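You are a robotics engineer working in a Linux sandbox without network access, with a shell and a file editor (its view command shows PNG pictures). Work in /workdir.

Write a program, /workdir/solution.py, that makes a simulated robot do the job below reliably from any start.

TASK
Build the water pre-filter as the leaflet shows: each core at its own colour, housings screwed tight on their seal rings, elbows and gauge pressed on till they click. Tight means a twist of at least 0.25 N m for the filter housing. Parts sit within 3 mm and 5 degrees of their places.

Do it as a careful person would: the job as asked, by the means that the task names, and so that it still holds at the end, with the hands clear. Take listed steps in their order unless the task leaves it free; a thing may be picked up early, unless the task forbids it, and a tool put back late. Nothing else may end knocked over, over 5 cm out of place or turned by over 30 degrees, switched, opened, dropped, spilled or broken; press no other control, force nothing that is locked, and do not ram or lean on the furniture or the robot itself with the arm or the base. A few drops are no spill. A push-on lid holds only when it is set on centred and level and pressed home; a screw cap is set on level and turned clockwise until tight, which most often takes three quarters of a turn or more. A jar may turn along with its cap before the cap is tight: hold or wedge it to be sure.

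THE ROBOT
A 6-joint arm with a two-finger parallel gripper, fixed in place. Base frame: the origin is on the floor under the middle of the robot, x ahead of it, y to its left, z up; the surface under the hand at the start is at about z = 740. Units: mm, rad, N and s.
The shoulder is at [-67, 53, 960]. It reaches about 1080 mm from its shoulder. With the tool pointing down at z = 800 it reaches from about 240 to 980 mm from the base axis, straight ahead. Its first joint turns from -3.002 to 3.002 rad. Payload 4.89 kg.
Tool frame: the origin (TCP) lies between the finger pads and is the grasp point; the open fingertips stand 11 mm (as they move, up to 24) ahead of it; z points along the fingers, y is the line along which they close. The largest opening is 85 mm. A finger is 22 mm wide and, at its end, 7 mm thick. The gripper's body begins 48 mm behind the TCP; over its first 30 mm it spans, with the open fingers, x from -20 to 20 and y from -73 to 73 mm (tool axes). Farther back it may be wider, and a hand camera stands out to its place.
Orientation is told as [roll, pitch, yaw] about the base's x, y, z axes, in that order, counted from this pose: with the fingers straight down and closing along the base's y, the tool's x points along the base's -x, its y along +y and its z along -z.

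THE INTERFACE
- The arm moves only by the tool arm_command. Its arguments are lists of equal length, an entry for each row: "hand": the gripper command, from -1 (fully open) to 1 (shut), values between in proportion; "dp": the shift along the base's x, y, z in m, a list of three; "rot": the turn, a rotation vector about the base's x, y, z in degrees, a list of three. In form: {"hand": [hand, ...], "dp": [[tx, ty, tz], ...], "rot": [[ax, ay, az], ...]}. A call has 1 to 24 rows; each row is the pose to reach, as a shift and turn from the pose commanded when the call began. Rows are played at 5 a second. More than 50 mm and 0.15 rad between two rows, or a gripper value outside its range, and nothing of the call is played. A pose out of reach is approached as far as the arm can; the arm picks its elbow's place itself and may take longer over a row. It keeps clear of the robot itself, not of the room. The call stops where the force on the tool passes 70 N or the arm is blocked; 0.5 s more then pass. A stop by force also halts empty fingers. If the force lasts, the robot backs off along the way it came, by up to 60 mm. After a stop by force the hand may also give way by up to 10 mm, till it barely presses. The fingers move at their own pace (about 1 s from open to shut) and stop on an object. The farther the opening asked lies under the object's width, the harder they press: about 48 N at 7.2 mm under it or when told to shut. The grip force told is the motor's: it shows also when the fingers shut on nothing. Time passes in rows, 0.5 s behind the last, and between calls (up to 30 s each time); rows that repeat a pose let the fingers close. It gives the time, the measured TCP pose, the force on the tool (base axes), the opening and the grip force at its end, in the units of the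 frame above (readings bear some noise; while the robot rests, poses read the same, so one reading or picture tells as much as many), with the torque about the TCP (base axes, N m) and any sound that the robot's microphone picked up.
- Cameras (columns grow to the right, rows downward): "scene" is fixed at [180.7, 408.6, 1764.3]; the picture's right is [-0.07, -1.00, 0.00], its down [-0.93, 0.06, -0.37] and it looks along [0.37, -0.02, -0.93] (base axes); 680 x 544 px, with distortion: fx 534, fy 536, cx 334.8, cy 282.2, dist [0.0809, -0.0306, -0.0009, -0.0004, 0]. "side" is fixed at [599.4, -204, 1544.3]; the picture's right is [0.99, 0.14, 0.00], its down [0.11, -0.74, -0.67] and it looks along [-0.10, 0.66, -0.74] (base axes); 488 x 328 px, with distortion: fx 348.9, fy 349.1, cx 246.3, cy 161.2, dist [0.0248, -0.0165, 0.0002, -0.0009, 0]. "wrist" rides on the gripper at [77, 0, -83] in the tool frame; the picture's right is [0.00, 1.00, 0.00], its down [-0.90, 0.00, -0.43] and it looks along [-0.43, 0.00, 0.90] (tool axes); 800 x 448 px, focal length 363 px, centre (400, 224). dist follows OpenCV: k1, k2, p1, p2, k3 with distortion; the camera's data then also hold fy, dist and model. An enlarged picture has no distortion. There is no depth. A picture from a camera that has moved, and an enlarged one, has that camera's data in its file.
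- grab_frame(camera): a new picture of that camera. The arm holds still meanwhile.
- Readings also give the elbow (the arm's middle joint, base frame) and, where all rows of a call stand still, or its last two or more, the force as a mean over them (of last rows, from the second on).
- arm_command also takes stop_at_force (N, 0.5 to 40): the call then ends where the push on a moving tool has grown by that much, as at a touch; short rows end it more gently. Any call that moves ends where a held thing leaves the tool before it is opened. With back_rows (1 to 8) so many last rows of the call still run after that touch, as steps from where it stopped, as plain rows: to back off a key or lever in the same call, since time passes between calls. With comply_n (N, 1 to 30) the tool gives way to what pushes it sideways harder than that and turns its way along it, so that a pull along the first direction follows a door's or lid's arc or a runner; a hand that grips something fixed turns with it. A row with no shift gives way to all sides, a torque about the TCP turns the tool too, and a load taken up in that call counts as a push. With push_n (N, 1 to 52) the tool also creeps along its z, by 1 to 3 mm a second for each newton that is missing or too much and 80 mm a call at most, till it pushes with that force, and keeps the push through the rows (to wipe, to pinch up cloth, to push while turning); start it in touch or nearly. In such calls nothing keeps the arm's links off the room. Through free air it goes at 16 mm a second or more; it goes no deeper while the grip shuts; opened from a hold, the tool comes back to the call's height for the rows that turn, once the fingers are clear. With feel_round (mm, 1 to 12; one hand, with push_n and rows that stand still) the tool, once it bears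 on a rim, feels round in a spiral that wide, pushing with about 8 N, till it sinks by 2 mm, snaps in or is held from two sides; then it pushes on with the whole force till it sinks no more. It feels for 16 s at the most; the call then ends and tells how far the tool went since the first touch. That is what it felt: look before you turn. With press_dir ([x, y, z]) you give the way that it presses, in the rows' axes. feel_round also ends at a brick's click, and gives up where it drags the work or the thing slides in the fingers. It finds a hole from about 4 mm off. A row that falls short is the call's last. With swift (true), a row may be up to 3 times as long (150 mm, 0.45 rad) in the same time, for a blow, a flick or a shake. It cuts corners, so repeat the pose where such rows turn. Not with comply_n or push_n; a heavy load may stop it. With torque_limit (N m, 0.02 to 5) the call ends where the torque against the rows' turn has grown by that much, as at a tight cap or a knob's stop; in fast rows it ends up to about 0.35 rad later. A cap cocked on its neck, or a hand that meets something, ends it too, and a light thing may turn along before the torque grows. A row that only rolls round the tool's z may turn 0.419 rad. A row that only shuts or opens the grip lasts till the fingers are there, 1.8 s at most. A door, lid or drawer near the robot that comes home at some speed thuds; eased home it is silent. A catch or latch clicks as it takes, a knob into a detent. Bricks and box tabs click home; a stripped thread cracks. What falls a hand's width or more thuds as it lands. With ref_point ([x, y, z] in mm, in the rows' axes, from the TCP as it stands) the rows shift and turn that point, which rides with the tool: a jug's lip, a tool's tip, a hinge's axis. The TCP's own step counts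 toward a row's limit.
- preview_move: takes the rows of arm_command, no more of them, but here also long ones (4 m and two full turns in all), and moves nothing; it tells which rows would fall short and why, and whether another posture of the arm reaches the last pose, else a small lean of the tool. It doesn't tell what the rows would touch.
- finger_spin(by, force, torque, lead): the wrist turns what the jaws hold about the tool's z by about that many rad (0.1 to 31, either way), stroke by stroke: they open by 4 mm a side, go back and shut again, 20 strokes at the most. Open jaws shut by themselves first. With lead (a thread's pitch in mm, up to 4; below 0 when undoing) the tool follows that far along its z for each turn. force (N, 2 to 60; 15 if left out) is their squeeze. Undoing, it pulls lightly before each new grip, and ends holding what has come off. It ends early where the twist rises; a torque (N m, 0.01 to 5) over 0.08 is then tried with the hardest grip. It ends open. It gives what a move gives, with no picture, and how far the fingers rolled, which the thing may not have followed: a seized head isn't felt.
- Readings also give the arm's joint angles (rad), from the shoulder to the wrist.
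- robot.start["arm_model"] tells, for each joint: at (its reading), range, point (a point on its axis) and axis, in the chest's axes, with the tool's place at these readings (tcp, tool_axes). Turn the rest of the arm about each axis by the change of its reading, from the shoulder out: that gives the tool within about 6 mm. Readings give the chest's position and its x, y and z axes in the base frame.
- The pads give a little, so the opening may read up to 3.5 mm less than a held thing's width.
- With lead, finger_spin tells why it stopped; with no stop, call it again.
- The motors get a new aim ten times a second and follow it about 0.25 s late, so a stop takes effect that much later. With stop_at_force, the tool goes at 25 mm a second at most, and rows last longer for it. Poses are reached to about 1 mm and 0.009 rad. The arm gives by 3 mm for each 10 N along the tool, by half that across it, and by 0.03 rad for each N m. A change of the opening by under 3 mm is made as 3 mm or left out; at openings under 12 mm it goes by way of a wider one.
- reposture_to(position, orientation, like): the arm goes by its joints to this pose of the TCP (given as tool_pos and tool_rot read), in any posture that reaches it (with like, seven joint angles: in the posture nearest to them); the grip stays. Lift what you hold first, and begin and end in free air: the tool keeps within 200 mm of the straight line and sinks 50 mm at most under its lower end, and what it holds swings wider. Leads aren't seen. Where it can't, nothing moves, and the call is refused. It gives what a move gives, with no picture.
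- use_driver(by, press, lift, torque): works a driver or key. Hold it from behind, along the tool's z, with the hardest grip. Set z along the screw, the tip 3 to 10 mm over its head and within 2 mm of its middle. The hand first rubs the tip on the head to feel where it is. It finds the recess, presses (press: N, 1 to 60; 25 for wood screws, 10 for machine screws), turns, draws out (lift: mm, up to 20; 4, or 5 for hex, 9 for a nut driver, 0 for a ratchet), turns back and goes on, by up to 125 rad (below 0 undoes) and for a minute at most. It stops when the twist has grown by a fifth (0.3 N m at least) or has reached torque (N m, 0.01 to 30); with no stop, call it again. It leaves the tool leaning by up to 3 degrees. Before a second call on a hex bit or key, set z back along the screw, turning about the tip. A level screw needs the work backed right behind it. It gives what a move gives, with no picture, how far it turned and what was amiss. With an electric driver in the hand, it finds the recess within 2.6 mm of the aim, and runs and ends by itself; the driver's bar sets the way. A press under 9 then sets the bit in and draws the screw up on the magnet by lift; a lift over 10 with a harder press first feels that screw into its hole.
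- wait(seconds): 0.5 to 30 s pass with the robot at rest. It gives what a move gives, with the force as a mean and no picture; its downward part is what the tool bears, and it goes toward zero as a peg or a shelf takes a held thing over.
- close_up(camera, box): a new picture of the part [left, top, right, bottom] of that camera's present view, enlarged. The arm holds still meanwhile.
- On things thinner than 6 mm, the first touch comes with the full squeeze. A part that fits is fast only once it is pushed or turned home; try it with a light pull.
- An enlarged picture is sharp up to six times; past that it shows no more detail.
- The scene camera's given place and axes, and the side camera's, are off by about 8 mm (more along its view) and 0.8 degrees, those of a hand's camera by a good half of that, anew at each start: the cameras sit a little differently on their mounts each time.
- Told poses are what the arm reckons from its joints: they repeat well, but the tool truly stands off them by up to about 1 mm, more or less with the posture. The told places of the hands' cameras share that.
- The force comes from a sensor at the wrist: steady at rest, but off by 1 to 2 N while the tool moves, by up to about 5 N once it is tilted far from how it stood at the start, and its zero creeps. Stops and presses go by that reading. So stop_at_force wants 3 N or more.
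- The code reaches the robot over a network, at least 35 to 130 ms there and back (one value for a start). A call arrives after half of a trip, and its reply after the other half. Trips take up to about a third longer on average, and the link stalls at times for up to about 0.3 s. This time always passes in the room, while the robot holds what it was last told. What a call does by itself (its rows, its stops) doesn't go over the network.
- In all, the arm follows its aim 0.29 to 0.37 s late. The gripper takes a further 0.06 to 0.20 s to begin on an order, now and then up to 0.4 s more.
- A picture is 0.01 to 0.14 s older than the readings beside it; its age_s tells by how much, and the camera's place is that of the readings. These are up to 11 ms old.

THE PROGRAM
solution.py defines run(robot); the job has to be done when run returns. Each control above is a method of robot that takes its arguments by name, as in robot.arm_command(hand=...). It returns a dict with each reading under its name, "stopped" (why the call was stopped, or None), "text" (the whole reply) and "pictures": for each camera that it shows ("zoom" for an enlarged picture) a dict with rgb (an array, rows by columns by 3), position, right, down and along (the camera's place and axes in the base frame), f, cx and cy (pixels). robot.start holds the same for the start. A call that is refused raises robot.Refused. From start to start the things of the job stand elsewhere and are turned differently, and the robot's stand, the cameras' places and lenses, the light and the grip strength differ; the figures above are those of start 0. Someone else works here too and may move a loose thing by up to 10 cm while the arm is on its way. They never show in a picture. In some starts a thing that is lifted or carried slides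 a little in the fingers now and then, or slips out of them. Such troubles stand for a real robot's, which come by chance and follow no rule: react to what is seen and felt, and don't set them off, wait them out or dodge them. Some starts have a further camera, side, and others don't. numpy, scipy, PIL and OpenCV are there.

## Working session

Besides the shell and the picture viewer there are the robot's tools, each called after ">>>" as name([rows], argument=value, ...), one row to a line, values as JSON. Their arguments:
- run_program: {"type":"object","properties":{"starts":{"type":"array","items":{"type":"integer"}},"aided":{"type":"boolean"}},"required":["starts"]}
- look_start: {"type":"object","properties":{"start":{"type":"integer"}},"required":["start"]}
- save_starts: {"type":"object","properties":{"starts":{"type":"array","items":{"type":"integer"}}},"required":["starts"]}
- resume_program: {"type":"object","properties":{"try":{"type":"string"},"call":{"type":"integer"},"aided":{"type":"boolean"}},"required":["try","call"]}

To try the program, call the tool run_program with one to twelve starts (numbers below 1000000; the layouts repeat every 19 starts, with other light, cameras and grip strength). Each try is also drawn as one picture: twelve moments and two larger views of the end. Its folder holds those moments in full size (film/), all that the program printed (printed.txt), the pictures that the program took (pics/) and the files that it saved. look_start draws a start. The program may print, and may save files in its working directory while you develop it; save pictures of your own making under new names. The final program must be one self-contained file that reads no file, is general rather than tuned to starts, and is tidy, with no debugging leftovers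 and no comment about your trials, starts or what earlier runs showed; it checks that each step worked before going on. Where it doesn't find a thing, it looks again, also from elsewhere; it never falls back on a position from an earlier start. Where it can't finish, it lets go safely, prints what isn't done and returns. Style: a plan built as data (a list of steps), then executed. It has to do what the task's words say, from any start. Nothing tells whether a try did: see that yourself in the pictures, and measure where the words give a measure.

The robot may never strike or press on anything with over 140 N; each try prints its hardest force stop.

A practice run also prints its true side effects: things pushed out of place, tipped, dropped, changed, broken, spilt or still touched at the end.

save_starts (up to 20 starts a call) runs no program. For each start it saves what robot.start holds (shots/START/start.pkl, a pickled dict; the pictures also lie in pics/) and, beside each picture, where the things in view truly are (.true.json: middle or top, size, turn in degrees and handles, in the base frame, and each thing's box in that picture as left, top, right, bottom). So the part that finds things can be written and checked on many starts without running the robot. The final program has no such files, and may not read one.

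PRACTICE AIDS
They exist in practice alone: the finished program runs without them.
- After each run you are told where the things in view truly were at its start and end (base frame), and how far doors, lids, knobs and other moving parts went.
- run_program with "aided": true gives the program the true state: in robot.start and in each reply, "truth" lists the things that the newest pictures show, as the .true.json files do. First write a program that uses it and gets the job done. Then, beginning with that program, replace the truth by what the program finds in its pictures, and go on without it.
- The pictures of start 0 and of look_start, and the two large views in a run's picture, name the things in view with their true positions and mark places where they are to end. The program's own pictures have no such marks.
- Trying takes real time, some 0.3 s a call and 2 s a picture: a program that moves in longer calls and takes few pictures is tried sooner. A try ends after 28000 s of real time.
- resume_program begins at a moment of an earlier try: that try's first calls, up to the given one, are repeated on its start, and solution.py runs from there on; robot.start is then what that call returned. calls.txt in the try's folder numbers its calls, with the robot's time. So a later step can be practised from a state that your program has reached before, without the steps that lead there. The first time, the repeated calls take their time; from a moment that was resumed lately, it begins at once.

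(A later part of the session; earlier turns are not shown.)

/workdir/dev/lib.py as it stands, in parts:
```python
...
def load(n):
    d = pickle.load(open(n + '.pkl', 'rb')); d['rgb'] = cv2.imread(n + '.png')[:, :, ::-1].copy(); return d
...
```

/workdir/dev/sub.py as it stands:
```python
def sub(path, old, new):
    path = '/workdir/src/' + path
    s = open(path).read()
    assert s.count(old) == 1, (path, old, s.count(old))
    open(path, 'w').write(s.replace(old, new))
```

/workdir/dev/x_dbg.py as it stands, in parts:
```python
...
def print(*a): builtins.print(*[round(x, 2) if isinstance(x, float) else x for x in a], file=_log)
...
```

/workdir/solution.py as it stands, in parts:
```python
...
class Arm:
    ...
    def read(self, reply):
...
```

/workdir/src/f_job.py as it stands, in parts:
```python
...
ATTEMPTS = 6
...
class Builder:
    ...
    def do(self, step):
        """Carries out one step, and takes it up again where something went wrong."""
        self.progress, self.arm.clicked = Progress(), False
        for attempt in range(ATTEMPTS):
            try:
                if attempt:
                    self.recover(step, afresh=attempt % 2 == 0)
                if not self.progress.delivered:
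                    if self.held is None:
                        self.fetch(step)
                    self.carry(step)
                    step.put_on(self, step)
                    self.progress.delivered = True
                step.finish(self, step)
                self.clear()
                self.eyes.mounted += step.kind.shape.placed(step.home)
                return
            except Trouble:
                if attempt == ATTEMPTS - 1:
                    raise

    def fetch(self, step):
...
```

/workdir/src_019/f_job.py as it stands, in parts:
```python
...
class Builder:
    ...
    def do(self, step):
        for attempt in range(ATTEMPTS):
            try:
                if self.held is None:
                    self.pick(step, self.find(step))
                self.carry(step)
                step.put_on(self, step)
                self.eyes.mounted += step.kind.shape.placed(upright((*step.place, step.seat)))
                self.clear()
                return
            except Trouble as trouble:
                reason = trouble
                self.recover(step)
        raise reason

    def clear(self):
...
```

```bash
cd /workdir && cat > dev/chk.py <<'E'
"""chk.py < lines of numbers: start mx my myaw | 3 rings xyz | w o b cores xyz | 3 housings xyz | 2 elbows xyz yaw | gauge xyz yaw"""
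import sys, numpy as np
for l in sys.stdin:
    if not l.strip(): continue
    g=[np.array(p.split(),float) for p in l.split('|')]
    s,mx,my,yaw=g[0]; a=np.radians(yaw); R=np.array([[np.cos(a),np.sin(a)],[-np.sin(a),np.cos(a)]])
    loc=lambda p: np.r_[R@(p[:2]-[mx,my])+[0,-11],p[2]]
    B=[-82,0,82]
    near=lambda P,z: max(min(np.linalg.norm(loc(p)-[b,0,z]) for p in P) for b in B)
    r=near(g[1].reshape(3,3),776); h=near(g[3].reshape(3,3),829)
    c=max(np.linalg.norm(loc(p)-[b,0,830]) for p,b in zip(g[2].reshape(3,3),B))
    E=g[4].reshape(2,4); e=max(min(np.linalg.norm(loc(p)-[x,6.5,785]) for p in E) for x in (-143,143))
    G=g[5]; gg=np.linalg.norm(loc(G)-[-138,-46,786])
    t=max(abs((v-yaw+180)%360-180) for v in [*E[:,3],G[3]])
    print(int(s),'rings %.1f cores %.1f housings %.1f elbows %.1f gauge %.1f mm; turn %d deg'%(r,c,h,e,gg,t))
E
python dev/chk.py <<'E'
94 339 489 2|257 498 776 339 501 776 421 503 776|257 497 830 339 500 830 421 502 830|339 500 829 257 498 829 421 503 829|482 509 785 0 196 501 785 3|202 450 786 2
95 555 401 65|510 332 776 544 407 776 579 480 776|511 332 830 545 406 830 579 481 830|579 480 829 545 406 829 510 332 829|601 538 785 64 480 278 785 65|528 262 786 66
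96 542 537 15|540 548 776 460 527 776 618 569 776|459 527 830 539 548 830 618 569 830|539 548 829 460 527 829 618 569 829|676 589 785 15 399 515 785 15|417 468 786 15
97 511 552 -167|434 523 776 514 541 776 593 560 776|593 560 830 513 541 830 433 522 830|513 541 829 593 560 829 434 522 829|654 569 785 -166 375 504 785 -167|637 617 786 -168
98 396 450 -113|438 520 776 405 445 776 373 370 776|439 520 830 406 445 830 373 370 830|406 445 829 438 520 829 373 370 829|467 575 785 -115 353 312 785 -115|418 590 786 -114
99 433 587 24|504 630 776 429 597 776 354 563 776|354 564 830 429 597 830 504 631 830|429 597 829 354 563 829 503 631 829|557 661 785 21 297 542 785 24|322 498 786 25
100 504 612 50|547 682 776 443 556 776 496 619 776|443 555 830 495 619 830 547 682 830|495 619 829 443 556 829 547 682 829|400 512 785 51 583 732 785 51|443 484 786 50
101 529 481 22|450 460 776 526 491 776 601 522 776|450 461 830 526 491 830 601 522 830|449 460 829 601 522 829 525 491 829|391 442 785 22 656 550 785 22|415 397 786 21
102 416 500 -116|389 421 776 425 495 776 461 568 776|461 570 830 425 496 830 390 421 830|461 569 829 425 495 829 390 421 829|368 364 785 -116 492 622 785 -116|444 640 786 -116
103 524 435 -118|571 503 776 533 430 776 495 357 776|571 503 830 534 430 830 496 358 830|572 503 829 534 430 829 496 358 829|472 301 785 -118 604 555 785 -117|557 574 786 -118
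104 428 425 -170|511 430 776 430 415 776 349 400 776|511 430 830 430 414 830 349 400 830|350 400 829 511 429 829 430 415 829|290 385 785 -170 572 435 785 -170|558 484 786 -171
105 475 475 34|536 531 776 468 485 776 400 439 776|401 438 830 469 484 830 536 531 830|468 485 829 401 438 829 536 531 829|584 569 785 33 348 408 785 35|380 369 786 34
E
```

```text
94 rings 1.1 cores 1.0 housings 0.9 elbows 2.6 gauge 0.9 mm; turn 2 deg
95 rings 1.7 cores 1.2 housings 0.8 elbows 1.5 gauge 1.0 mm; turn 1 deg
96 rings 0.9 cores 1.1 housings 0.6 elbows 2.0 gauge 0.9 mm; turn 0 deg
97 rings 0.6 cores 1.0 housings 0.9 elbows 1.9 gauge 0.6 mm; turn 1 deg
98 rings 1.3 cores 1.4 housings 1.2 elbows 3.3 gauge 0.8 mm; turn 2 deg
99 rings 0.8 cores 0.8 housings 0.8 elbows 3.3 gauge 1.2 mm; turn 3 deg
100 rings 1.3 cores 1.3 housings 1.3 elbows 2.2 gauge 0.9 mm; turn 1 deg
101 rings 1.2 cores 1.3 housings 0.5 elbows 2.0 gauge 0.9 mm; turn 1 deg
102 rings 1.2 cores 1.4 housings 0.9 elbows 2.7 gauge 1.2 mm; turn 0 deg
103 rings 1.4 cores 1.4 housings 1.0 elbows 3.2 gauge 1.1 mm; turn 1 deg
104 rings 1.6 cores 1.6 housings 0.8 elbows 2.4 gauge 0.6 mm; turn 1 deg
105 rings 1.3 cores 1.3 housings 1.3 elbows 2.0 gauge 0.2 mm; turn 1 deg
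```

```bash
cd /workdir && python - <<'E'
import numpy as np, json, glob
D="""94 339 489 2|482 509 785 0 196 501 785 3|257 498 339 501 421 503
95 555 401 65|601 538 785 64 480 278 785 65|510 332 544 407 579 480
96 542 537 15|676 589 785 15 399 515 785 15|460 527 540 548 618 569
97 511 552 -167|654 569 785 -166 375 504 785 -167|593 560 514 541 434 523
98 396 450 -113|467 575 785 -115 353 312 785 -115|438 520 405 445 373 370
99 433 587 24|557 661 785 21 297 542 785 24|354 563 429 597 504 630
100 504 612 50|400 512 785 51 583 732 785 51|443 556 496 619 547 682
101 529 481 22|391 442 785 22 656 550 785 22|450 460 526 491 601 522
102 416 500 -116|368 364 785 -116 492 622 785 -116|461 568 425 495 389 421
103 524 435 -118|472 301 785 -118 604 555 785 -117|571 503 533 430 495 357
104 428 425 -170|290 385 785 -170 572 435 785 -170|511 430 430 415 349 400
105 475 475 34|584 569 785 33 348 408 785 35|400 439 468 485 536 531"""
A=[]
for l in D.split('\n'):
    g=[np.array(p.split(),float) for p in l.split('|')]; s,mx,my,yaw=g[0]; a=np.radians(yaw); R=np.array([[np.cos(a),np.sin(a)],[-np.sin(a),np.cos(a)]])
    E=sorted((R@(p[:2]-[mx,my])+[0,-11]).round(1).tolist() for p in g[1].reshape(2,4)); A.append(E); print(int(s),E)
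print(np.mean(A,0),np.std(A,0))
f=sorted(glob.glob('shots/*/pics/*scene*.true.json'))[0]; print(f)
d=json.load(open(f)); print(json.dumps(d)[:200])
for t in (d if isinstance(d,list) else d.get('things',d)):
    if 'elbow' in str(t) or 'manifold' in str(t): print(t)
E
ls start0 start0/pics
```

```text
94 [[-142.5, 6.0], [143.6, 4.0]]
95 [[-143.2, 5.0], [143.6, 5.2]]
96 [[-143.8, 4.8], [142.9, 4.5]]
97 [[-143.2, 4.6], [143.3, 5.2]]
98 [[-142.8, 5.5], [143.8, 3.3]]
99 [[-142.5, 3.2], [143.4, 6.2]]
100 [[-143.5, 4.4], [142.7, 5.6]]
101 [[-142.6, 4.5], [143.6, 5.4]]
102 [[-143.0, 3.8], [143.3, 5.5]]
103 [[-143.5, 3.3], [142.7, 6.0]]
104 [[-143.5, 4.2], [142.8, 4.4]]
105 [[-142.8, 4.5], [142.9, 6.0]]
[[-143.075         4.48333333]
 [ 143.21666667    5.10833333]] [[0.42254191 0.78084712]
 [0.38042374 0.84897814]]
shots/0/pics/000_scene.true.json
{"time_s": 0.0, "things": [{"name": "filter manifold", "centre": [556.0, 403.0, 774.0], "size": [320.0, 110.0, 68.0], "yaw": 65.0, "tilt": 0, "foot_top_z": [740.0, 808.0], "box": [245, 251, 410, 352]}
{'name': 'filter manifold', 'centre': [556.0, 403.0, 774.0], 'size': [320.0, 110.0, 68.0], 'yaw': 65.0, 'tilt': 0, 'foot_top_z': [740.0, 808.0], 'box': [245, 251, 410, 352]}
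{'name': 'elbow fitting', 'centre': [717.0, 187.0, 761.0], 'size': [20.0, 29.0, 34.0], 'yaw': -45.0, 'tilt': 0, 'foot_top_z': [744.0, 778.0], 'box': [415, 209, 430, 227]}
{'name': 'elbow fitting', 'centre': [760.0, 145.0, 761.0], 'size': [20.0, 29.0, 34.0], 'yaw': -45.0, 'tilt': 0, 'foot_top_z': [744.0, 778.0], 'box': [433, 191, 447, 209]}
start0:
pics

start0/pics:
000_scene.json
000_scene.png
000_side.json
000_side.png
000_wrist.json
000_wrist.png
```

```bash
cd /workdir && sed -i 's/\[x,6.5,785\]/[x,4.5,785]/' dev/chk.py && python - <<'E'
exec(open('/workdir/dev/sub.py').read())
sub('f_job.py','''            except Trouble:
                if attempt == ATTEMPTS - 1:
                    raise
''','''            except Trouble as trouble:
                if attempt == ATTEMPTS - 1:
                    raise
                print(f"Taking up again: {step.name}, as {trouble}.")
''')
E
dev/build.sh; diff solution.py dev/final_051.py
```

```text
998c998
<             except Trouble as trouble:
---
>             except Trouble:
1001d1000
<                 print(f"Taking up again: {step.name}, as {trouble}.")
```

>>> run_program(starts=[106,107,108,109,110,111,112,113,114,115,116,117])

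```text
start 106: the program ran to its end; ended at 1038 s after 540 calls; force stops 0; side effects: none; picture: runs/052_start106/film.png
truly, at the start (base frame, mm): filter manifold middle [509.0, 528.0, 774.0], turned 21.0 degrees; seal ring middle [190.0, 833.0, 754.0], turned -51.0 degrees; white filter core middle [283.0, 909.0, 786.0], turned -51.0 degrees; seal ring middle [238.0, 775.0, 754.0], turned -51.0 degrees; orange filter core middle [331.0, 851.0, 786.0], turned -51.0 degrees; seal ring middle [285.0, 717.0, 754.0], turned -51.0 degrees; black filter core middle [378.0, 793.0, 786.0], turned -51.0 degrees; filter housing middle [714.0, 453.0, 794.0], turned -45.0 degrees; filter housing middle [820.0, 453.0, 794.0], turned -45.0 degrees; filter housing middle [820.0, 346.0, 794.0], turned -45.0 degrees; elbow fitting middle [717.0, 329.0, 761.0], turned -45.0 degrees; elbow fitting middle [760.0, 286.0, 761.0], turned -45.0 degrees; pressure gauge middle [666.0, 383.0, 762.0], turned -45.0 degrees
truly, at the end (base frame, mm): filter manifold middle [509.0, 528.0, 774.0], turned 21.0 degrees; seal ring middle [582.0, 567.0, 776.0], turned -67.0 degrees; white filter core middle [428.0, 510.0, 830.0], turned 2.0 degrees; seal ring middle [428.0, 509.0, 776.0], turned -69.0 degrees; orange filter core middle [505.0, 539.0, 830.0], turned 2.0 degrees; seal ring middle [505.0, 538.0, 776.0], turned -71.0 degrees; black filter core middle [582.0, 567.0, 830.0], turned 1.0 degrees; filter housing middle [428.0, 510.0, 829.0], turned -1.0 degrees; filter housing middle [582.0, 567.0, 829.0], turned 36.0 degrees; filter housing middle [505.0, 539.0, 829.0], turned 42.0 degrees; elbow fitting middle [369.0, 493.0, 785.0], turned 21.0 degrees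; elbow fitting middle [637.0, 593.0, 785.0], turned 20.0 degrees; pressure gauge middle [392.0, 447.0, 786.0], turned 21.0 degrees
Done: seal ring at the white label
Done: seal ring at the orange label
Done: seal ring at the black label
Done: white core
Done: orange core
Done: black core
Done: housing over the white core
Done: housing over the orange core
Done: housing over the black core
Done: elbow at IN
Done: elbow at OUT
Done: pressure gauge

start 107: the program ran to its end; ended at 1090 s after 564 calls; force stops 0; side effects: none; picture: runs/052_start107/film.png
truly, at the start (base frame, mm): filter manifold middle [473.0, 529.0, 774.0], turned 47.0 degrees; seal ring middle [174.0, 804.0, 754.0], turned -46.0 degrees; white filter core middle [260.0, 887.0, 786.0], turned -46.0 degrees; seal ring middle [226.0, 750.0, 754.0], turned -46.0 degrees; orange filter core middle [312.0, 833.0, 786.0], turned -46.0 degrees; seal ring middle [278.0, 696.0, 754.0], turned -46.0 degrees; black filter core middle [364.0, 779.0, 786.0], turned -46.0 degrees; filter housing middle [679.0, 417.0, 794.0], turned -45.0 degrees; filter housing middle [785.0, 417.0, 794.0], turned -45.0 degrees; filter housing middle [785.0, 311.0, 794.0], turned -45.0 degrees; elbow fitting middle [682.0, 293.0, 761.0], turned -45.0 degrees; elbow fitting middle [725.0, 251.0, 761.0], turned -45.0 degrees; pressure gauge middle [631.0, 348.0, 762.0], turned -45.0 degrees
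truly, at the end (base frame, mm): filter manifold middle [469.0, 528.0, 774.0], turned 47.0 degrees; seal ring middle [518.0, 595.0, 776.0], turned -49.0 degrees; white filter core middle [405.0, 477.0, 830.0], turned 28.0 degrees; seal ring middle [462.0, 536.0, 776.0], turned -49.0 degrees; orange filter core middle [461.0, 536.0, 830.0], turned 26.0 degrees; seal ring middle [405.0, 477.0, 776.0], turned -50.0 degrees; black filter core middle [517.0, 595.0, 830.0], turned 29.0 degrees; filter housing middle [405.0, 476.0, 829.0], turned 25.0 degrees; filter housing middle [461.0, 536.0, 829.0], turned 61.0 degrees; filter housing middle [517.0, 596.0, 829.0], turned 40.0 degrees; elbow fitting middle [556.0, 643.0, 785.0], turned 47.0 degrees; elbow fitting middle [359.0, 435.0, 785.0], turned 47.0 degrees; pressure gauge middle [399.0, 404.0, 786.0], turned 46.0 degrees
Done: seal ring at the white label
Done: seal ring at the orange label
Done: seal ring at the black label
Done: white core
Done: orange core
Done: black core
Done: housing over the white core
Done: housing over the orange core
Taking up again: housing over the black core, as the part is not in the fingers.
Done: housing over the black core
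Done: elbow at IN
Done: elbow at OUT
Done: pressure gauge

start 108: the program ran to its end; ended at 1144 s after 566 calls; force stops 0; side effects: none; picture: runs/052_start108/film.png
truly, at the start (base frame, mm): filter manifold middle [505.0, 644.0, 774.0], turned -34.0 degrees; seal ring middle [119.0, 852.0, 754.0], turned -53.0 degrees; white filter core middle [215.0, 924.0, 786.0], turned -53.0 degrees; seal ring middle [165.0, 792.0, 754.0], turned -53.0 degrees; orange filter core middle [260.0, 865.0, 786.0], turned -53.0 degrees; seal ring middle [210.0, 732.0, 754.0], turned -53.0 degrees; black filter core middle [305.0, 805.0, 786.0], turned -53.0 degrees; filter housing middle [643.0, 453.0, 794.0], turned -45.0 degrees; filter housing middle [750.0, 453.0, 794.0], turned -45.0 degrees; filter housing middle [750.0, 346.0, 794.0], turned -45.0 degrees; elbow fitting middle [647.0, 329.0, 761.0], turned -45.0 degrees; elbow fitting middle [689.0, 286.0, 761.0], turned -45.0 degrees; pressure gauge middle [595.0, 383.0, 762.0], turned -45.0 degrees; filter housing tray middle [714.0, 417.0, 748.0], turned -45.0 degrees
truly, at the end (base frame, mm): filter manifold middle [504.0, 644.0, 774.0], turned -34.0 degrees; seal ring middle [443.0, 698.0, 776.0], turned -127.0 degrees; white filter core middle [443.0, 699.0, 830.0], turned -53.0 degrees; seal ring middle [510.0, 652.0, 776.0], turned -127.0 degrees; orange filter core middle [510.0, 652.0, 830.0], turned -54.0 degrees; seal ring middle [577.0, 607.0, 776.0], turned -128.0 degrees; black filter core middle [578.0, 606.0, 830.0], turned -60.0 degrees; filter housing middle [578.0, 606.0, 829.0], turned -23.0 degrees; filter housing middle [510.0, 653.0, 829.0], turned -51.0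 degrees; filter housing middle [443.0, 699.0, 829.0], turned -12.0 degrees; elbow fitting middle [631.0, 576.0, 785.0], turned -34.0 degrees; elbow fitting middle [395.0, 737.0, 785.0], turned -35.0 degrees; pressure gauge middle [371.0, 693.0, 786.0], turned -34.0 degrees; filter core tray middle [244.0, 853.0, 748.0], turned -53.0 degrees; pre-filter leaflet middle [679.0, 820.0, 873.0], turned -45.0 degrees
Done: seal ring at the white label
Done: seal ring at the orange label
Done: seal ring at the black label
Done: white core
Done: orange core
Done: black core
Done: housing over the white core
Done: housing over the orange core
Done: housing over the black core
Done: elbow at IN
Done: elbow at OUT
Done: pressure gauge

start 109: the program ran to its end; ended at 1108 s after 541 calls; force stops 0; side effects: none; picture: runs/052_start109/film.png
truly, at the start (base frame, mm): filter manifold middle [519.0, 474.0, 774.0], turned -170.0 degrees; seal ring middle [255.0, 721.0, 754.0], turned -29.0 degrees; white filter core middle [312.0, 827.0, 786.0], turned -29.0 degrees; seal ring middle [321.0, 685.0, 754.0], turned -29.0 degrees; orange filter core middle [378.0, 791.0, 786.0], turned -29.0 degrees; seal ring middle [386.0, 649.0, 754.0], turned -29.0 degrees; black filter core middle [444.0, 755.0, 786.0], turned -29.0 degrees; filter housing middle [785.0, 382.0, 794.0], turned -45.0 degrees; filter housing middle [891.0, 382.0, 794.0], turned -45.0 degrees; filter housing middle [891.0, 276.0, 794.0], turned -45.0 degrees; elbow fitting middle [788.0, 258.0, 761.0], turned -45.0 degrees; elbow fitting middle [831.0, 215.0, 761.0], turned -45.0 degrees; pressure gauge middle [737.0, 313.0, 762.0], turned -45.0 degrees
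truly, at the end (base frame, mm): filter manifold middle [521.0, 473.0, 774.0], turned -170.0 degrees; seal ring middle [442.0, 448.0, 776.0], turned 99.0 degrees; white filter core middle [604.0, 476.0, 830.0], turned 168.0 degrees; seal ring middle [523.0, 462.0, 776.0], turned -83.0 degrees; orange filter core middle [523.0, 462.0, 830.0], turned 169.0 degrees; seal ring middle [603.0, 476.0, 776.0], turned -72.0 degrees; black filter core middle [442.0, 448.0, 830.0], turned -160.0 degrees; filter housing middle [442.0, 448.0, 829.0], turned -150.0 degrees; filter housing middle [604.0, 476.0, 829.0], turned -178.0 degrees; filter housing middle [523.0, 462.0, 829.0], turned -116.0 degrees; elbow fitting middle [665.0, 482.0, 785.0], turned -170.0 degrees; elbow fitting middle [383.0, 433.0, 785.0], turned -171.0 degrees; pressure gauge middle [651.0, 531.0, 786.0], turned -170.0 degrees; pre-filter leaflet middle [820.0, 749.0, 873.0], turned -45.0 degrees; filter housing tray middle [855.0, 346.0, 748.0], turned -45.0 degrees
Done: seal ring at the white label
Done: seal ring at the orange label
Done: seal ring at the black label
Done: white core
Done: orange core
Done: black core
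Done: housing over the white core
Done: housing over the orange core
Done: housing over the black core
Done: elbow at IN
Done: elbow at OUT
Done: pressure gauge

start 110: the program ran to its end; ended at 1130 s after 545 calls; force stops 0; side effects: none; picture: runs/052_start110/film.png
truly, at the start (base frame, mm): filter manifold middle [436.0, 564.0, 774.0], turned 98.0 degrees; seal ring middle [116.0, 791.0, 754.0], turned -23.0 degrees; white filter core middle [163.0, 901.0, 786.0], turned -23.0 degrees; seal ring middle [184.0, 761.0, 754.0], turned -23.0 degrees; orange filter core middle [232.0, 871.0, 786.0], turned -23.0 degrees; seal ring middle [253.0, 731.0, 754.0], turned -23.0 degrees; black filter core middle [301.0, 841.0, 786.0], turned -23.0 degrees; filter housing middle [643.0, 453.0, 794.0], turned -45.0 degrees; filter housing middle [750.0, 453.0, 794.0], turned -45.0 degrees; filter housing middle [750.0, 346.0, 794.0], turned -45.0 degrees; elbow fitting middle [647.0, 329.0, 761.0], turned -45.0 degrees; elbow fitting middle [689.0, 286.0, 761.0], turned -45.0 degrees; pressure gauge middle [595.0, 383.0, 762.0], turned -45.0 degrees
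truly, at the end (base frame, mm): filter manifold middle [434.0, 565.0, 774.0], turned 97.0 degrees; seal ring middle [412.0, 644.0, 776.0], turned 9.0 degrees; white filter core middle [434.0, 482.0, 830.0], turned 77.0 degrees; seal ring middle [423.0, 563.0, 776.0], turned 12.0 degrees; orange filter core middle [424.0, 563.0, 830.0], turned 79.0 degrees; seal ring middle [434.0, 481.0, 776.0], turned -176.0 degrees; black filter core middle [413.0, 644.0, 830.0], turned 99.0 degrees; filter housing middle [434.0, 482.0, 829.0], turned 76.0 degrees; filter housing middle [424.0, 563.0, 829.0], turned 112.0 degrees; filter housing middle [413.0, 645.0, 829.0], turned 118.0 degrees; elbow fitting middle [437.0, 421.0, 785.0], turned 98.0 degrees; elbow fitting middle [400.0, 705.0, 785.0], turned 97.0 degrees; pressure gauge middle [487.0, 432.0, 786.0], turned 97.0 degrees; filter housing tray middle [715.0, 418.0, 748.0], turned -45.0 degrees
Done: seal ring at the white label
Done: seal ring at the orange label
Done: seal ring at the black label
Done: white core
Done: orange core
Done: black core
Done: housing over the white core
Done: housing over the orange core
Done: housing over the black core
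Done: elbow at IN
Done: elbow at OUT
Done: pressure gauge

start 111: the program ran to its end; ended at 1115 s after 565 calls; force stops 0; side effects: none; picture: runs/052_start111/film.png
truly, at the start (base frame, mm): filter manifold middle [516.0, 517.0, 774.0], turned 106.0 degrees; seal ring middle [137.0, 742.0, 754.0], turned -45.0 degrees; white filter core middle [222.0, 827.0, 786.0], turned -45.0 degrees; seal ring middle [190.0, 689.0, 754.0], turned -45.0 degrees; orange filter core middle [275.0, 774.0, 786.0], turned -45.0 degrees; seal ring middle [243.0, 636.0, 754.0], turned -45.0 degrees; black filter core middle [328.0, 721.0, 786.0], turned -45.0 degrees; filter housing middle [685.0, 337.0, 794.0], turned -44.0 degrees; filter housing middle [791.0, 338.0, 794.0], turned -44.0 degrees; filter housing middle [792.0, 232.0, 794.0], turned -44.0 degrees; elbow fitting middle [690.0, 213.0, 761.0], turned -44.0 degrees; elbow fitting middle [733.0, 171.0, 761.0], turned -44.0 degrees; pressure gauge middle [638.0, 267.0, 762.0], turned -44.0 degrees; filter core tray middle [261.0, 760.0, 748.0], turned -45.0 degrees; pre-filter leaflet middle [663.0, 746.0, 873.0], turned -46.0 degrees
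truly, at the end (base frame, mm): filter manifold middle [514.0, 515.0, 774.0], turned 106.0 degrees; seal ring middle [527.0, 433.0, 776.0], turned -9.0 degrees; white filter core middle [526.0, 433.0, 830.0], turned 82.0 degrees; seal ring middle [504.0, 513.0, 776.0], turned 15.0 degrees; orange filter core middle [504.0, 512.0, 830.0], turned 88.0 degrees; seal ring middle [481.0, 591.0, 776.0], turned 17.0 degrees; black filter core middle [481.0, 591.0, 830.0], turned 91.0 degrees; filter housing middle [504.0, 512.0, 829.0], turned 126.0 degrees; filter housing middle [527.0, 433.0, 829.0], turned 104.0 degrees; filter housing middle [481.0, 591.0, 829.0], turned 137.0 degrees; elbow fitting middle [460.0, 648.0, 785.0], turned 107.0 degrees; elbow fitting middle [539.0, 373.0, 785.0], turned 106.0 degrees; pressure gauge middle [586.0, 392.0, 786.0], turned 106.0 degrees; filter housing tray middle [756.0, 302.0, 748.0], turned -44.0 degrees; pre-filter leaflet middle [663.0, 746.0, 873.0], turned -46.0 degrees
Done: seal ring at the white label
Done: seal ring at the orange label
Done: seal ring at the black label
Done: white core
Done: orange core
Done: black core
Done: housing over the white core
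Done: housing over the orange core
Done: housing over the black core
Done: elbow at IN
Done: elbow at OUT
Done: pressure gauge

start 112: the program ran to its end; ended at 1092 s after 518 calls; force stops 0; side effects: none; picture: runs/052_start112/film.png
truly, at the start (base frame, mm): filter manifold middle [355.0, 500.0, 774.0], turned -120.0 degrees; seal ring middle [100.0, 800.0, 754.0], turned -50.0 degrees; white filter core middle [192.0, 878.0, 786.0], turned -50.0 degrees; seal ring middle [149.0, 743.0, 754.0], turned -50.0 degrees; orange filter core middle [240.0, 821.0, 786.0], turned -50.0 degrees; seal ring middle [198.0, 686.0, 754.0], turned -50.0 degrees; black filter core middle [289.0, 764.0, 786.0], turned -50.0 degrees; filter housing middle [608.0, 417.0, 794.0], turned -45.0 degrees; filter housing middle [714.0, 417.0, 794.0], turned -45.0 degrees; filter housing middle [714.0, 311.0, 794.0], turned -45.0 degrees; elbow fitting middle [611.0, 293.0, 761.0], turned -45.0 degrees; elbow fitting middle [654.0, 251.0, 761.0], turned -45.0 degrees; pressure gauge middle [560.0, 348.0, 762.0], turned -45.0 degrees
truly, at the end (base frame, mm): filter manifold middle [356.0, 500.0, 774.0], turned -120.0 degrees; seal ring middle [324.0, 423.0, 776.0], turned 148.0 degrees; white filter core middle [406.0, 565.0, 830.0], turned -139.0 degrees; seal ring middle [365.0, 493.0, 776.0], turned 152.0 degrees; orange filter core middle [365.0, 494.0, 830.0], turned -142.0 degrees; seal ring middle [406.0, 565.0, 776.0], turned 151.0 degrees; black filter core middle [324.0, 423.0, 830.0], turned -139.0 degrees; filter housing middle [365.0, 494.0, 829.0], turned -109.0 degrees; filter housing middle [406.0, 565.0, 829.0], turned -132.0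 degrees; filter housing middle [324.0, 423.0, 829.0], turned -96.0 degrees; elbow fitting middle [297.0, 368.0, 785.0], turned -120.0 degrees; elbow fitting middle [441.0, 616.0, 785.0], turned -120.0 degrees; pressure gauge middle [394.0, 637.0, 786.0], turned -120.0 degrees; pre-filter leaflet middle [659.0, 777.0, 873.0], turned -45.0 degrees; filter core tray middle [225.0, 808.0, 748.0], turned -50.0 degrees
Done: seal ring at the white label
Done: seal ring at the orange label
Done: seal ring at the black label
Done: white core
Done: orange core
Done: black core
Done: housing over the white core
Done: housing over the orange core
Done: housing over the black core
Done: elbow at IN
Done: elbow at OUT
Done: pressure gauge

start 113: the program ran to its end; ended at 1079 s after 545 calls; force stops 0; side effects: none; picture: runs/052_start113/film.png
truly, at the start (base frame, mm): filter manifold middle [339.0, 490.0, 774.0], turned 2.0 degrees; seal ring middle [31.0, 760.0, 754.0], turned -45.0 degrees; white filter core middle [116.0, 845.0, 786.0], turned -45.0 degrees; seal ring middle [85.0, 707.0, 754.0], turned -45.0 degrees; orange filter core middle [169.0, 792.0, 786.0], turned -45.0 degrees; seal ring middle [138.0, 654.0, 754.0], turned -45.0 degrees; black filter core middle [222.0, 739.0, 786.0], turned -45.0 degrees; filter housing middle [567.0, 384.0, 794.0], turned -46.0 degrees; filter housing middle [674.0, 382.0, 794.0], turned -46.0 degrees; filter housing middle [672.0, 276.0, 794.0], turned -46.0 degrees; elbow fitting middle [569.0, 260.0, 761.0], turned -46.0 degrees; elbow fitting middle [610.0, 217.0, 761.0], turned -46.0 degrees; pressure gauge middle [518.0, 316.0, 762.0], turned -46.0 degrees; filter housing tray middle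 [638.0, 348.0, 748.0], turned -46.0 degrees
truly, at the end (base frame, mm): filter manifold middle [338.0, 489.0, 774.0], turned 2.0 degrees; seal ring middle [257.0, 497.0, 776.0], turned -90.0 degrees; white filter core middle [256.0, 498.0, 830.0], turned -17.0 degrees; seal ring middle [338.0, 500.0, 776.0], turned -115.0 degrees; orange filter core middle [338.0, 500.0, 830.0], turned -17.0 degrees; seal ring middle [420.0, 503.0, 776.0], turned -85.0 degrees; black filter core middle [420.0, 503.0, 830.0], turned -19.0 degrees; filter housing middle [338.0, 500.0, 829.0], turned 31.0 degrees; filter housing middle [256.0, 498.0, 829.0], turned 88.0 degrees; filter housing middle [420.0, 503.0, 829.0], turned 27.0 degrees; elbow fitting middle [481.0, 510.0, 785.0], turned 1.0 degrees; elbow fitting middle [195.0, 500.0, 785.0], turned 3.0 degrees; pressure gauge middle [202.0, 450.0, 786.0], turned 2.0 degrees
Done: seal ring at the white label
Done: seal ring at the orange label
Done: seal ring at the black label
Done: white core
Done: orange core
Done: black core
Done: housing over the white core
Done: housing over the orange core
Done: housing over the black core
Done: elbow at IN
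Done: elbow at OUT
Done: pressure gauge

start 114: the program ran to its end; ended at 1125 s after 539 calls; force stops 0; side effects: none; picture: runs/052_start114/film.png
truly, at the start (base frame, mm): filter manifold middle [556.0, 403.0, 774.0], turned 65.0 degrees; seal ring middle [196.0, 662.0, 754.0], turned -31.0 degrees; white filter core middle [258.0, 764.0, 786.0], turned -31.0 degrees; seal ring middle [260.0, 623.0, 754.0], turned -31.0 degrees; orange filter core middle [322.0, 726.0, 786.0], turned -31.0 degrees; seal ring middle [324.0, 584.0, 754.0], turned -31.0 degrees; black filter core middle [386.0, 687.0, 786.0], turned -31.0 degrees; filter housing middle [714.0, 311.0, 794.0], turned -45.0 degrees; filter housing middle [820.0, 311.0, 794.0], turned -45.0 degrees; filter housing middle [820.0, 205.0, 794.0], turned -45.0 degrees; elbow fitting middle [717.0, 187.0, 761.0], turned -45.0 degrees; elbow fitting middle [760.0, 145.0, 761.0], turned -45.0 degrees; pressure gauge middle [666.0, 242.0, 762.0], turned -45.0 degrees; filter core tray middle [311.0, 708.0, 748.0], turned -31.0 degrees
truly, at the end (base frame, mm): filter manifold middle [557.0, 403.0, 774.0], turned 65.0 degrees; seal ring middle [513.0, 333.0, 776.0], turned -24.0 degrees; white filter core middle [513.0, 333.0, 830.0], turned 44.0 degrees; seal ring middle [547.0, 407.0, 776.0], turned -25.0 degrees; orange filter core middle [547.0, 408.0, 830.0], turned 45.0 degrees; seal ring middle [581.0, 482.0, 776.0], turned 142.0 degrees; black filter core middle [582.0, 482.0, 830.0], turned 70.0 degrees; filter housing middle [547.0, 408.0, 829.0], turned 45.0 degrees; filter housing middle [582.0, 482.0, 829.0], turned 92.0 degrees; filter housing middle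 [513.0, 334.0, 829.0], turned 105.0 degrees; elbow fitting middle [604.0, 540.0, 785.0], turned 65.0 degrees; elbow fitting middle [483.0, 280.0, 785.0], turned 65.0 degrees; pressure gauge middle [531.0, 263.0, 786.0], turned 65.0 degrees; filter housing tray middle [785.0, 276.0, 748.0], turned -45.0 degrees
Done: seal ring at the white label
Done: seal ring at the orange label
Done: seal ring at the black label
Done: white core
Done: orange core
Done: black core
Done: housing over the white core
Done: housing over the orange core
Done: housing over the black core
Done: elbow at IN
Done: elbow at OUT
Done: pressure gauge

start 115: the program ran to its end; ended at 1137 s after 553 calls; force stops 0; side effects: none; picture: runs/052_start115/film.png
truly, at the start (base frame, mm): filter manifold middle [542.0, 538.0, 774.0], turned 15.0 degrees; seal ring middle [178.0, 775.0, 754.0], turned -51.0 degrees; white filter core middle [272.0, 850.0, 786.0], turned -51.0 degrees; seal ring middle [225.0, 717.0, 754.0], turned -51.0 degrees; orange filter core middle [319.0, 792.0, 786.0], turned -51.0 degrees; seal ring middle [272.0, 658.0, 754.0], turned -51.0 degrees; black filter core middle [366.0, 733.0, 786.0], turned -51.0 degrees; filter housing middle [714.0, 382.0, 794.0], turned -45.0 degrees; filter housing middle [820.0, 382.0, 794.0], turned -45.0 degrees; filter housing middle [820.0, 276.0, 794.0], turned -45.0 degrees; elbow fitting middle [717.0, 258.0, 761.0], turned -45.0 degrees; elbow fitting middle [760.0, 215.0, 761.0], turned -45.0 degrees; pressure gauge middle [666.0, 313.0, 762.0], turned -45.0 degrees
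truly, at the end (base frame, mm): filter manifold middle [540.0, 536.0, 774.0], turned 15.0 degrees; seal ring middle [457.0, 525.0, 776.0], turned -73.0 degrees; white filter core middle [458.0, 525.0, 830.0], turned -4.0 degrees; seal ring middle [538.0, 547.0, 776.0], turned -72.0 degrees; orange filter core middle [537.0, 546.0, 830.0], turned -6.0 degrees; seal ring middle [617.0, 567.0, 776.0], turned -73.0 degrees; black filter core middle [616.0, 567.0, 830.0], turned -3.0 degrees; filter housing middle [537.0, 546.0, 829.0], turned 33.0 degrees; filter housing middle [458.0, 525.0, 829.0], turned 26.0 degrees; filter housing middle [617.0, 567.0, 829.0], turned 47.0 degrees; elbow fitting middle [398.0, 514.0, 785.0], turned 15.0 degrees; elbow fitting middle [674.0, 587.0, 785.0], turned 14.0 degrees; pressure gauge middle [415.0, 467.0, 786.0], turned 14.0 degrees
Done: seal ring at the white label
Done: seal ring at the orange label
Done: seal ring at the black label
Done: white core
Done: orange core
Done: black core
Done: housing over the white core
Done: housing over the orange core
Done: housing over the black core
Done: elbow at IN
Done: elbow at OUT
Done: pressure gauge

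start 116: the program ran to its end; ended at 1125 s after 545 calls; force stops 0; side effects: none; picture: runs/052_start116/film.png
truly, at the start (base frame, mm): filter manifold middle [513.0, 553.0, 774.0], turned -167.0 degrees; seal ring middle [224.0, 789.0, 754.0], turned -49.0 degrees; white filter core middle [315.0, 867.0, 786.0], turned -49.0 degrees; seal ring middle [273.0, 732.0, 754.0], turned -49.0 degrees; orange filter core middle [364.0, 811.0, 786.0], turned -49.0 degrees; seal ring middle [322.0, 675.0, 754.0], turned -49.0 degrees; black filter core middle [413.0, 754.0, 786.0], turned -49.0 degrees; filter housing middle [756.0, 399.0, 794.0], turned -44.0 degrees; filter housing middle [862.0, 400.0, 794.0], turned -44.0 degrees; filter housing middle [863.0, 294.0, 794.0], turned -44.0 degrees; elbow fitting middle [760.0, 275.0, 761.0], turned -44.0 degrees; elbow fitting middle [803.0, 233.0, 761.0], turned -44.0 degrees; pressure gauge middle [708.0, 329.0, 762.0], turned -44.0 degrees
truly, at the end (base frame, mm): filter manifold middle [514.0, 552.0, 774.0], turned -167.0 degrees; seal ring middle [436.0, 522.0, 776.0], turned 101.0 degrees; white filter core middle [597.0, 560.0, 830.0], turned 175.0 degrees; seal ring middle [516.0, 541.0, 776.0], turned 104.0 degrees; orange filter core middle [516.0, 542.0, 830.0], turned 175.0 degrees; seal ring middle [596.0, 560.0, 776.0], turned 102.0 degrees; black filter core middle [436.0, 522.0, 830.0], turned 176.0 degrees; filter housing middle [437.0, 522.0, 829.0], turned -147.0 degrees; filter housing middle [596.0, 560.0, 829.0], turned -175.0 degrees; filter housing middle [517.0, 541.0, 829.0], turned -138.0 degrees; elbow fitting middle [378.0, 504.0, 785.0], turned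 -167.0 degrees; elbow fitting middle [657.0, 570.0, 785.0], turned -166.0 degrees; pressure gauge middle [640.0, 618.0, 786.0], turned -167.0 degrees; pre-filter leaflet middle [777.0, 803.0, 873.0], turned -45.0 degrees
Done: seal ring at the white label
Done: seal ring at the orange label
Done: seal ring at the black label
Done: white core
Done: orange core
Done: black core
Done: housing over the white core
Done: housing over the orange core
Done: housing over the black core
Done: elbow at IN
Done: elbow at OUT
Done: pressure gauge

start 117: the program ran to its end; ended at 1108 s after 555 calls; force stops 0; side effects: none; picture: runs/052_start117/film.png
truly, at the start (base frame, mm): filter manifold middle [396.0, 450.0, 774.0], turned -113.0 degrees; seal ring middle [77.0, 765.0, 754.0], turned -53.0 degrees; white filter core middle [173.0, 837.0, 786.0], turned -53.0 degrees; seal ring middle [122.0, 705.0, 754.0], turned -53.0 degrees; orange filter core middle [218.0, 776.0, 786.0], turned -53.0 degrees; seal ring middle [166.0, 645.0, 754.0], turned -53.0 degrees; black filter core middle [263.0, 716.0, 786.0], turned -53.0 degrees; filter housing middle [573.0, 382.0, 794.0], turned -45.0 degrees; filter housing middle [679.0, 382.0, 794.0], turned -45.0 degrees; filter housing middle [679.0, 276.0, 794.0], turned -45.0 degrees; elbow fitting middle [576.0, 258.0, 761.0], turned -45.0 degrees; elbow fitting middle [618.0, 215.0, 761.0], turned -45.0 degrees; pressure gauge middle [525.0, 313.0, 762.0], turned -45.0 degrees; filter housing tray middle [643.0, 346.0, 748.0], turned -45.0 degrees
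truly, at the end (base frame, mm): filter manifold middle [397.0, 449.0, 774.0], turned -114.0 degrees; seal ring middle [440.0, 518.0, 776.0], turned 155.0 degrees; white filter core middle [441.0, 519.0, 830.0], turned -135.0 degrees; seal ring middle [407.0, 444.0, 776.0], turned 154.0 degrees; orange filter core middle [407.0, 444.0, 830.0], turned -136.0 degrees; seal ring middle [373.0, 369.0, 776.0], turned 154.0 degrees; black filter core middle [373.0, 369.0, 830.0], turned -141.0 degrees; filter housing middle [440.0, 519.0, 829.0], turned -102.0 degrees; filter housing middle [373.0, 369.0, 829.0], turned 161.0 degrees; filter housing middle [407.0, 444.0, 829.0], turned -79.0 degrees; elbow fitting middle [470.0, 572.0, 785.0], turned -115.0 degrees; elbow fitting middle [352.0, 312.0, 785.0], turned -116.0 degrees; pressure gauge middle [422.0, 589.0, 786.0], turned -115.0 degrees; pre-filter leaflet middle [582.0, 791.0, 873.0], turned -46.0 degrees; filter core tray middle [202.0, 764.0, 748.0], turned -53.0 degrees
Done: seal ring at the white label
Done: seal ring at the orange label
Done: seal ring at the black label
Done: white core
Done: orange core
Done: black core
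Taking up again: housing over the white core, as the part is no longer where it was.
Done: housing over the white core
Done: housing over the orange core
Done: housing over the black core
Done: elbow at IN
Done: elbow at OUT
Done: pressure gauge
```

```bash
cd /workdir && cp solution.py dev/final_052.py && python dev/chk.py <<'E'
106 509 528 21|582 567 776 428 509 776 505 538 776|428 510 830 505 539 830 582 567 830|428 510 829 582 567 829 505 539 829|369 493 785 21 637 593 785 20|392 447 786 21
107 469 528 47|518 595 776 462 536 776 405 477 776|405 477 830 461 536 830 517 595 830|405 476 829 461 536 829 517 596 829|556 643 785 47 359 435 785 47|399 404 786 46
108 504 644 -34|443 698 776 510 652 776 577 607 776|443 699 830 510 652 830 578 606 830|578 606 829 510 653 829 443 699 829|631 576 785 -34 395 737 785 -35|371 693 786 -34
109 521 473 -170|442 448 776 523 462 776 603 476 776|604 476 830 523 462 830 442 448 830|442 448 829 604 476 829 523 462 829|665 482 785 -170 383 433 785 -171|651 531 786 -170
110 434 565 97|412 644 776 423 563 776 434 481 776|434 482 830 424 563 830 413 644 830|434 482 829 424 563 829 413 645 829|437 421 785 98 400 705 785 97|487 432 786 97
111 514 515 106|527 433 776 504 513 776 481 591 776|526 433 830 504 512 830 481 591 830|504 512 829 527 433 829 481 591 829|460 648 785 107 539 373 785 106|586 392 786 106
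112 356 500 -120|324 423 776 365 493 776 406 565 776|406 565 830 365 494 830 324 423 830|365 494 829 406 565 829 324 423 829|297 368 785 -120 441 616 785 -120|394 637 786 -120
113 338 489 2|257 497 776 338 500 776 420 503 776|256 498 830 338 500 830 420 503 830|338 500 829 256 498 829 420 503 829|481 510 785 1 195 500 785 3|202 450 786 2
114 557 403 65|513 333 776 547 407 776 581 482 776|513 333 830 547 408 830 582 482 830|547 408 829 582 482 829 513 334 829|604 540 785 65 483 280 785 65|531 263 786 65
115 540 536 15|457 525 776 538 547 776 617 567 776|458 525 830 537 546 830 616 567 830|537 546 829 458 525 829 617 567 829|398 514 785 15 674 587 785 14|415 467 786 14
116 514 552 -167|436 522 776 516 541 776 596 560 776|597 560 830 516 542 830 436 522 830|437 522 829 596 560 829 517 541 829|378 504 785 -167 657 570 785 -166|640 618 786 -167
117 397 449 -114|440 518 776 407 444 776 373 369 776|441 519 830 407 444 830 373 369 830|440 519 829 373 369 829 407 444 829|470 572 785 -115 352 312 785 -116|422 589 786 -115
E
for s in 107 117; do echo == $s; ls runs/052_start$s/pics | wc -l; ls runs/052_start$s/pics | grep png | tr '\n' ' ' | cut -c1-2500; echo; done; cat dev/mont.py
```

```text
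106 rings 0.8 cores 1.2 housings 1.2 elbows 2.0 gauge 1.3 mm; turn 1 deg
107 rings 1.5 cores 1.5 housings 0.5 elbows 1.5 gauge 1.7 mm; turn 1 deg
108 rings 1.3 cores 1.3 housings 1.3 elbows 0.9 gauge 1.3 mm; turn 1 deg
109 rings 0.8 cores 0.5 housings 0.5 elbows 0.7 gauge 0.5 mm; turn 1 deg
110 rings 1.6 cores 1.1 housings 1.1 elbows 1.2 gauge 1.5 mm; turn 1 deg
111 rings 1.2 cores 0.6 housings 1.0 elbows 0.6 gauge 0.3 mm; turn 1 deg
112 rings 1.6 cores 0.7 housings 0.7 elbows 1.0 gauge 0.7 mm; turn 0 deg
113 rings 1.3 cores 0.9 housings 0.9 elbows 0.8 gauge 1.1 mm; turn 1 deg
114 rings 0.7 cores 0.7 housings 0.9 elbows 1.0 gauge 0.6 mm; turn 0 deg
115 rings 1.1 cores 0.9 housings 1.1 elbows 1.0 gauge 0.9 mm; turn 1 deg
116 rings 1.0 cores 1.0 housings 0.9 elbows 1.0 gauge 1.0 mm; turn 1 deg
117 rings 1.5 cores 0.9 housings 0.9 elbows 1.5 gauge 0.9 mm; turn 2 deg
== 107
300
000_scene.png 000_side.png 000_wrist.png 003_wrist.png 006_wrist.png 010_wrist.png 013_wrist.png 017_wrist.png 018_zoom.png 020_zoom.png 026_zoom.png 036_zoom.png 039_zoom.png 040_wrist.png 044_zoom.png 045_wrist.png 051_wrist.png 052_zoom.png 058_wrist.png 059_zoom.png 061_zoom.png 067_zoom.png 077_zoom.png 080_zoom.png 081_wrist.png 084_zoom.png 085_wrist.png 091_wrist.png 092_zoom.png 097_wrist.png 098_zoom.png 101_zoom.png 106_zoom.png 115_zoom.png 118_zoom.png 119_wrist.png 122_zoom.png 123_wrist.png 129_wrist.png 130_zoom.png 135_wrist.png 136_zoom.png 137_zoom.png 139_zoom.png 142_zoom.png 149_zoom.png 151_zoom.png 152_wrist.png 156_zoom.png 157_wrist.png 165_wrist.png 166_zoom.png 170_wrist.png 171_zoom.png 172_zoom.png 174_zoom.png 177_zoom.png 184_zoom.png 186_zoom.png 187_wrist.png 190_zoom.png 192_wrist.png 201_wrist.png 202_zoom.png 205_wrist.png 206_zoom.png 208_zoom.png 212_zoom.png 218_zoom.png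 220_zoom.png 221_wrist.png 225_zoom.png 226_wrist.png 234_wrist.png 235_zoom.png 238_wrist.png 240_wrist.png 241_zoom.png 244_zoom.png 247_zoom.png 253_zoom.png 255_zoom.png 256_wrist.png 260_wrist.png 317_wrist.png 318_zoom.png 320_zoom.png 323_zoom.png 329_zoom.png 331_zoom.png 332_wrist.png 336_wrist.png 389_wrist.png 390_zoom.png 392_zoom.png 395_zoom.png 407_wrist.png 408_zoom.png 410_zoom.png 413_zoom.png 419_zoom.png 423_zoom.png 424_wrist.png 427_wrist.png 473_wrist.png 474_zoom.png 476_wrist.png 478_zoom.png 482_zoom.png 488_zoom.png 490_zoom.png 491_wrist.png 494_zoom.png 495_wrist.png 516_wrist.png 517_zoom.png 521_wrist.png 522_zoom.png 523_zoom.png 524_zoom.png 525_zoom.png 526_zoom.png 528_wrist.png 529_zoom.png 531_wrist.png 532_zoom.png 533_zoom.png 534_zoom.png 536_wrist.png 537_zoom.png 539_zoom.png 542_zoom.png 549_zoom.png 551_zoom.png 552_wrist.png 555_zoom.png 556_wrist.png 577_wrist.png 578_zoom.png 583_wrist.png 584_zoom.png 586_zoom.png 589_zoom.png 595_zoom.png 597_zoom.png 598_wrist.png 602_zoom.png 603_wrist.png 616_wrist.png 617_zoom.png 

== 117
282
000_scene.png 000_side.png 000_wrist.png 003_wrist.png 006_wrist.png 010_wrist.png 013_wrist.png 017_wrist.png 018_zoom.png 020_zoom.png 026_zoom.png 036_zoom.png 040_zoom.png 041_wrist.png 045_zoom.png 046_wrist.png 055_wrist.png 056_zoom.png 062_wrist.png 063_zoom.png 065_zoom.png 071_zoom.png 080_zoom.png 084_zoom.png 085_wrist.png 089_zoom.png 090_wrist.png 095_wrist.png 096_zoom.png 104_wrist.png 105_zoom.png 110_wrist.png 111_zoom.png 113_zoom.png 118_zoom.png 127_zoom.png 131_zoom.png 132_wrist.png 135_zoom.png 136_wrist.png 145_wrist.png 146_zoom.png 153_wrist.png 154_zoom.png 159_wrist.png 160_zoom.png 162_zoom.png 165_zoom.png 172_zoom.png 174_zoom.png 175_wrist.png 179_zoom.png 180_wrist.png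 189_wrist.png 190_zoom.png 193_wrist.png 194_zoom.png 195_zoom.png 198_zoom.png 201_zoom.png 207_zoom.png 210_zoom.png 211_wrist.png 214_zoom.png 215_wrist.png 223_wrist.png 224_zoom.png 227_wrist.png 228_zoom.png 231_zoom.png 234_zoom.png 240_zoom.png 243_zoom.png 244_wrist.png 247_zoom.png 248_wrist.png 260_wrist.png 261_zoom.png 264_wrist.png 265_zoom.png 268_wrist.png 269_zoom.png 271_zoom.png 274_zoom.png 280_wrist.png 281_zoom.png 284_zoom.png 287_zoom.png 293_zoom.png 295_zoom.png 296_wrist.png 300_wrist.png 346_wrist.png 347_zoom.png 349_zoom.png 353_zoom.png 359_zoom.png 361_zoom.png 362_wrist.png 365_wrist.png 409_wrist.png 410_zoom.png 412_zoom.png 416_zoom.png 422_zoom.png 425_zoom.png 426_wrist.png 429_wrist.png 473_wrist.png 474_zoom.png 476_zoom.png 479_zoom.png 485_zoom.png 487_zoom.png 488_wrist.png 491_zoom.png 492_wrist.png 513_wrist.png 514_zoom.png 520_wrist.png 521_zoom.png 523_zoom.png 526_zoom.png 532_zoom.png 534_zoom.png 535_wrist.png 538_zoom.png 539_wrist.png 558_wrist.png 559_zoom.png 563_wrist.png 564_zoom.png 566_zoom.png 569_zoom.png 576_zoom.png 581_zoom.png 582_wrist.png 585_zoom.png 586_wrist.png 605_wrist.png 606_zoom.png 

import sys,cv2,numpy as np
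# mont.py out cols scale files...
out,cols,sc=sys.argv[1],int(sys.argv[2]),float(sys.argv[3])
ims=[cv2.imread(f) for f in sys.argv[4:]]
h=max(i.shape[0] for i in ims); w=max(i.shape[1] for i in ims)
L=[]
for f,i in zip(sys.argv[4:],ims):
    c=np.zeros((h,w,3),np.uint8); c[:i.shape[0],:i.shape[1]]=i
    c=cv2.resize(c,None,fx=sc,fy=sc,interpolation=cv2.INTER_AREA if sc<1 else cv2.INTER_CUBIC)
    cv2.putText(c,'/'.join(f.split('/')[-3:])[-44:],(3,12),0,0.42,(0,255,255),1)
    L.append(c)
while len(L)%cols: L.append(np.zeros_like(L[0]))
cv2.imwrite(out,np.vstack([np.hstack(L[i:i+cols]) for i in range(0,len(L),cols)]))
```

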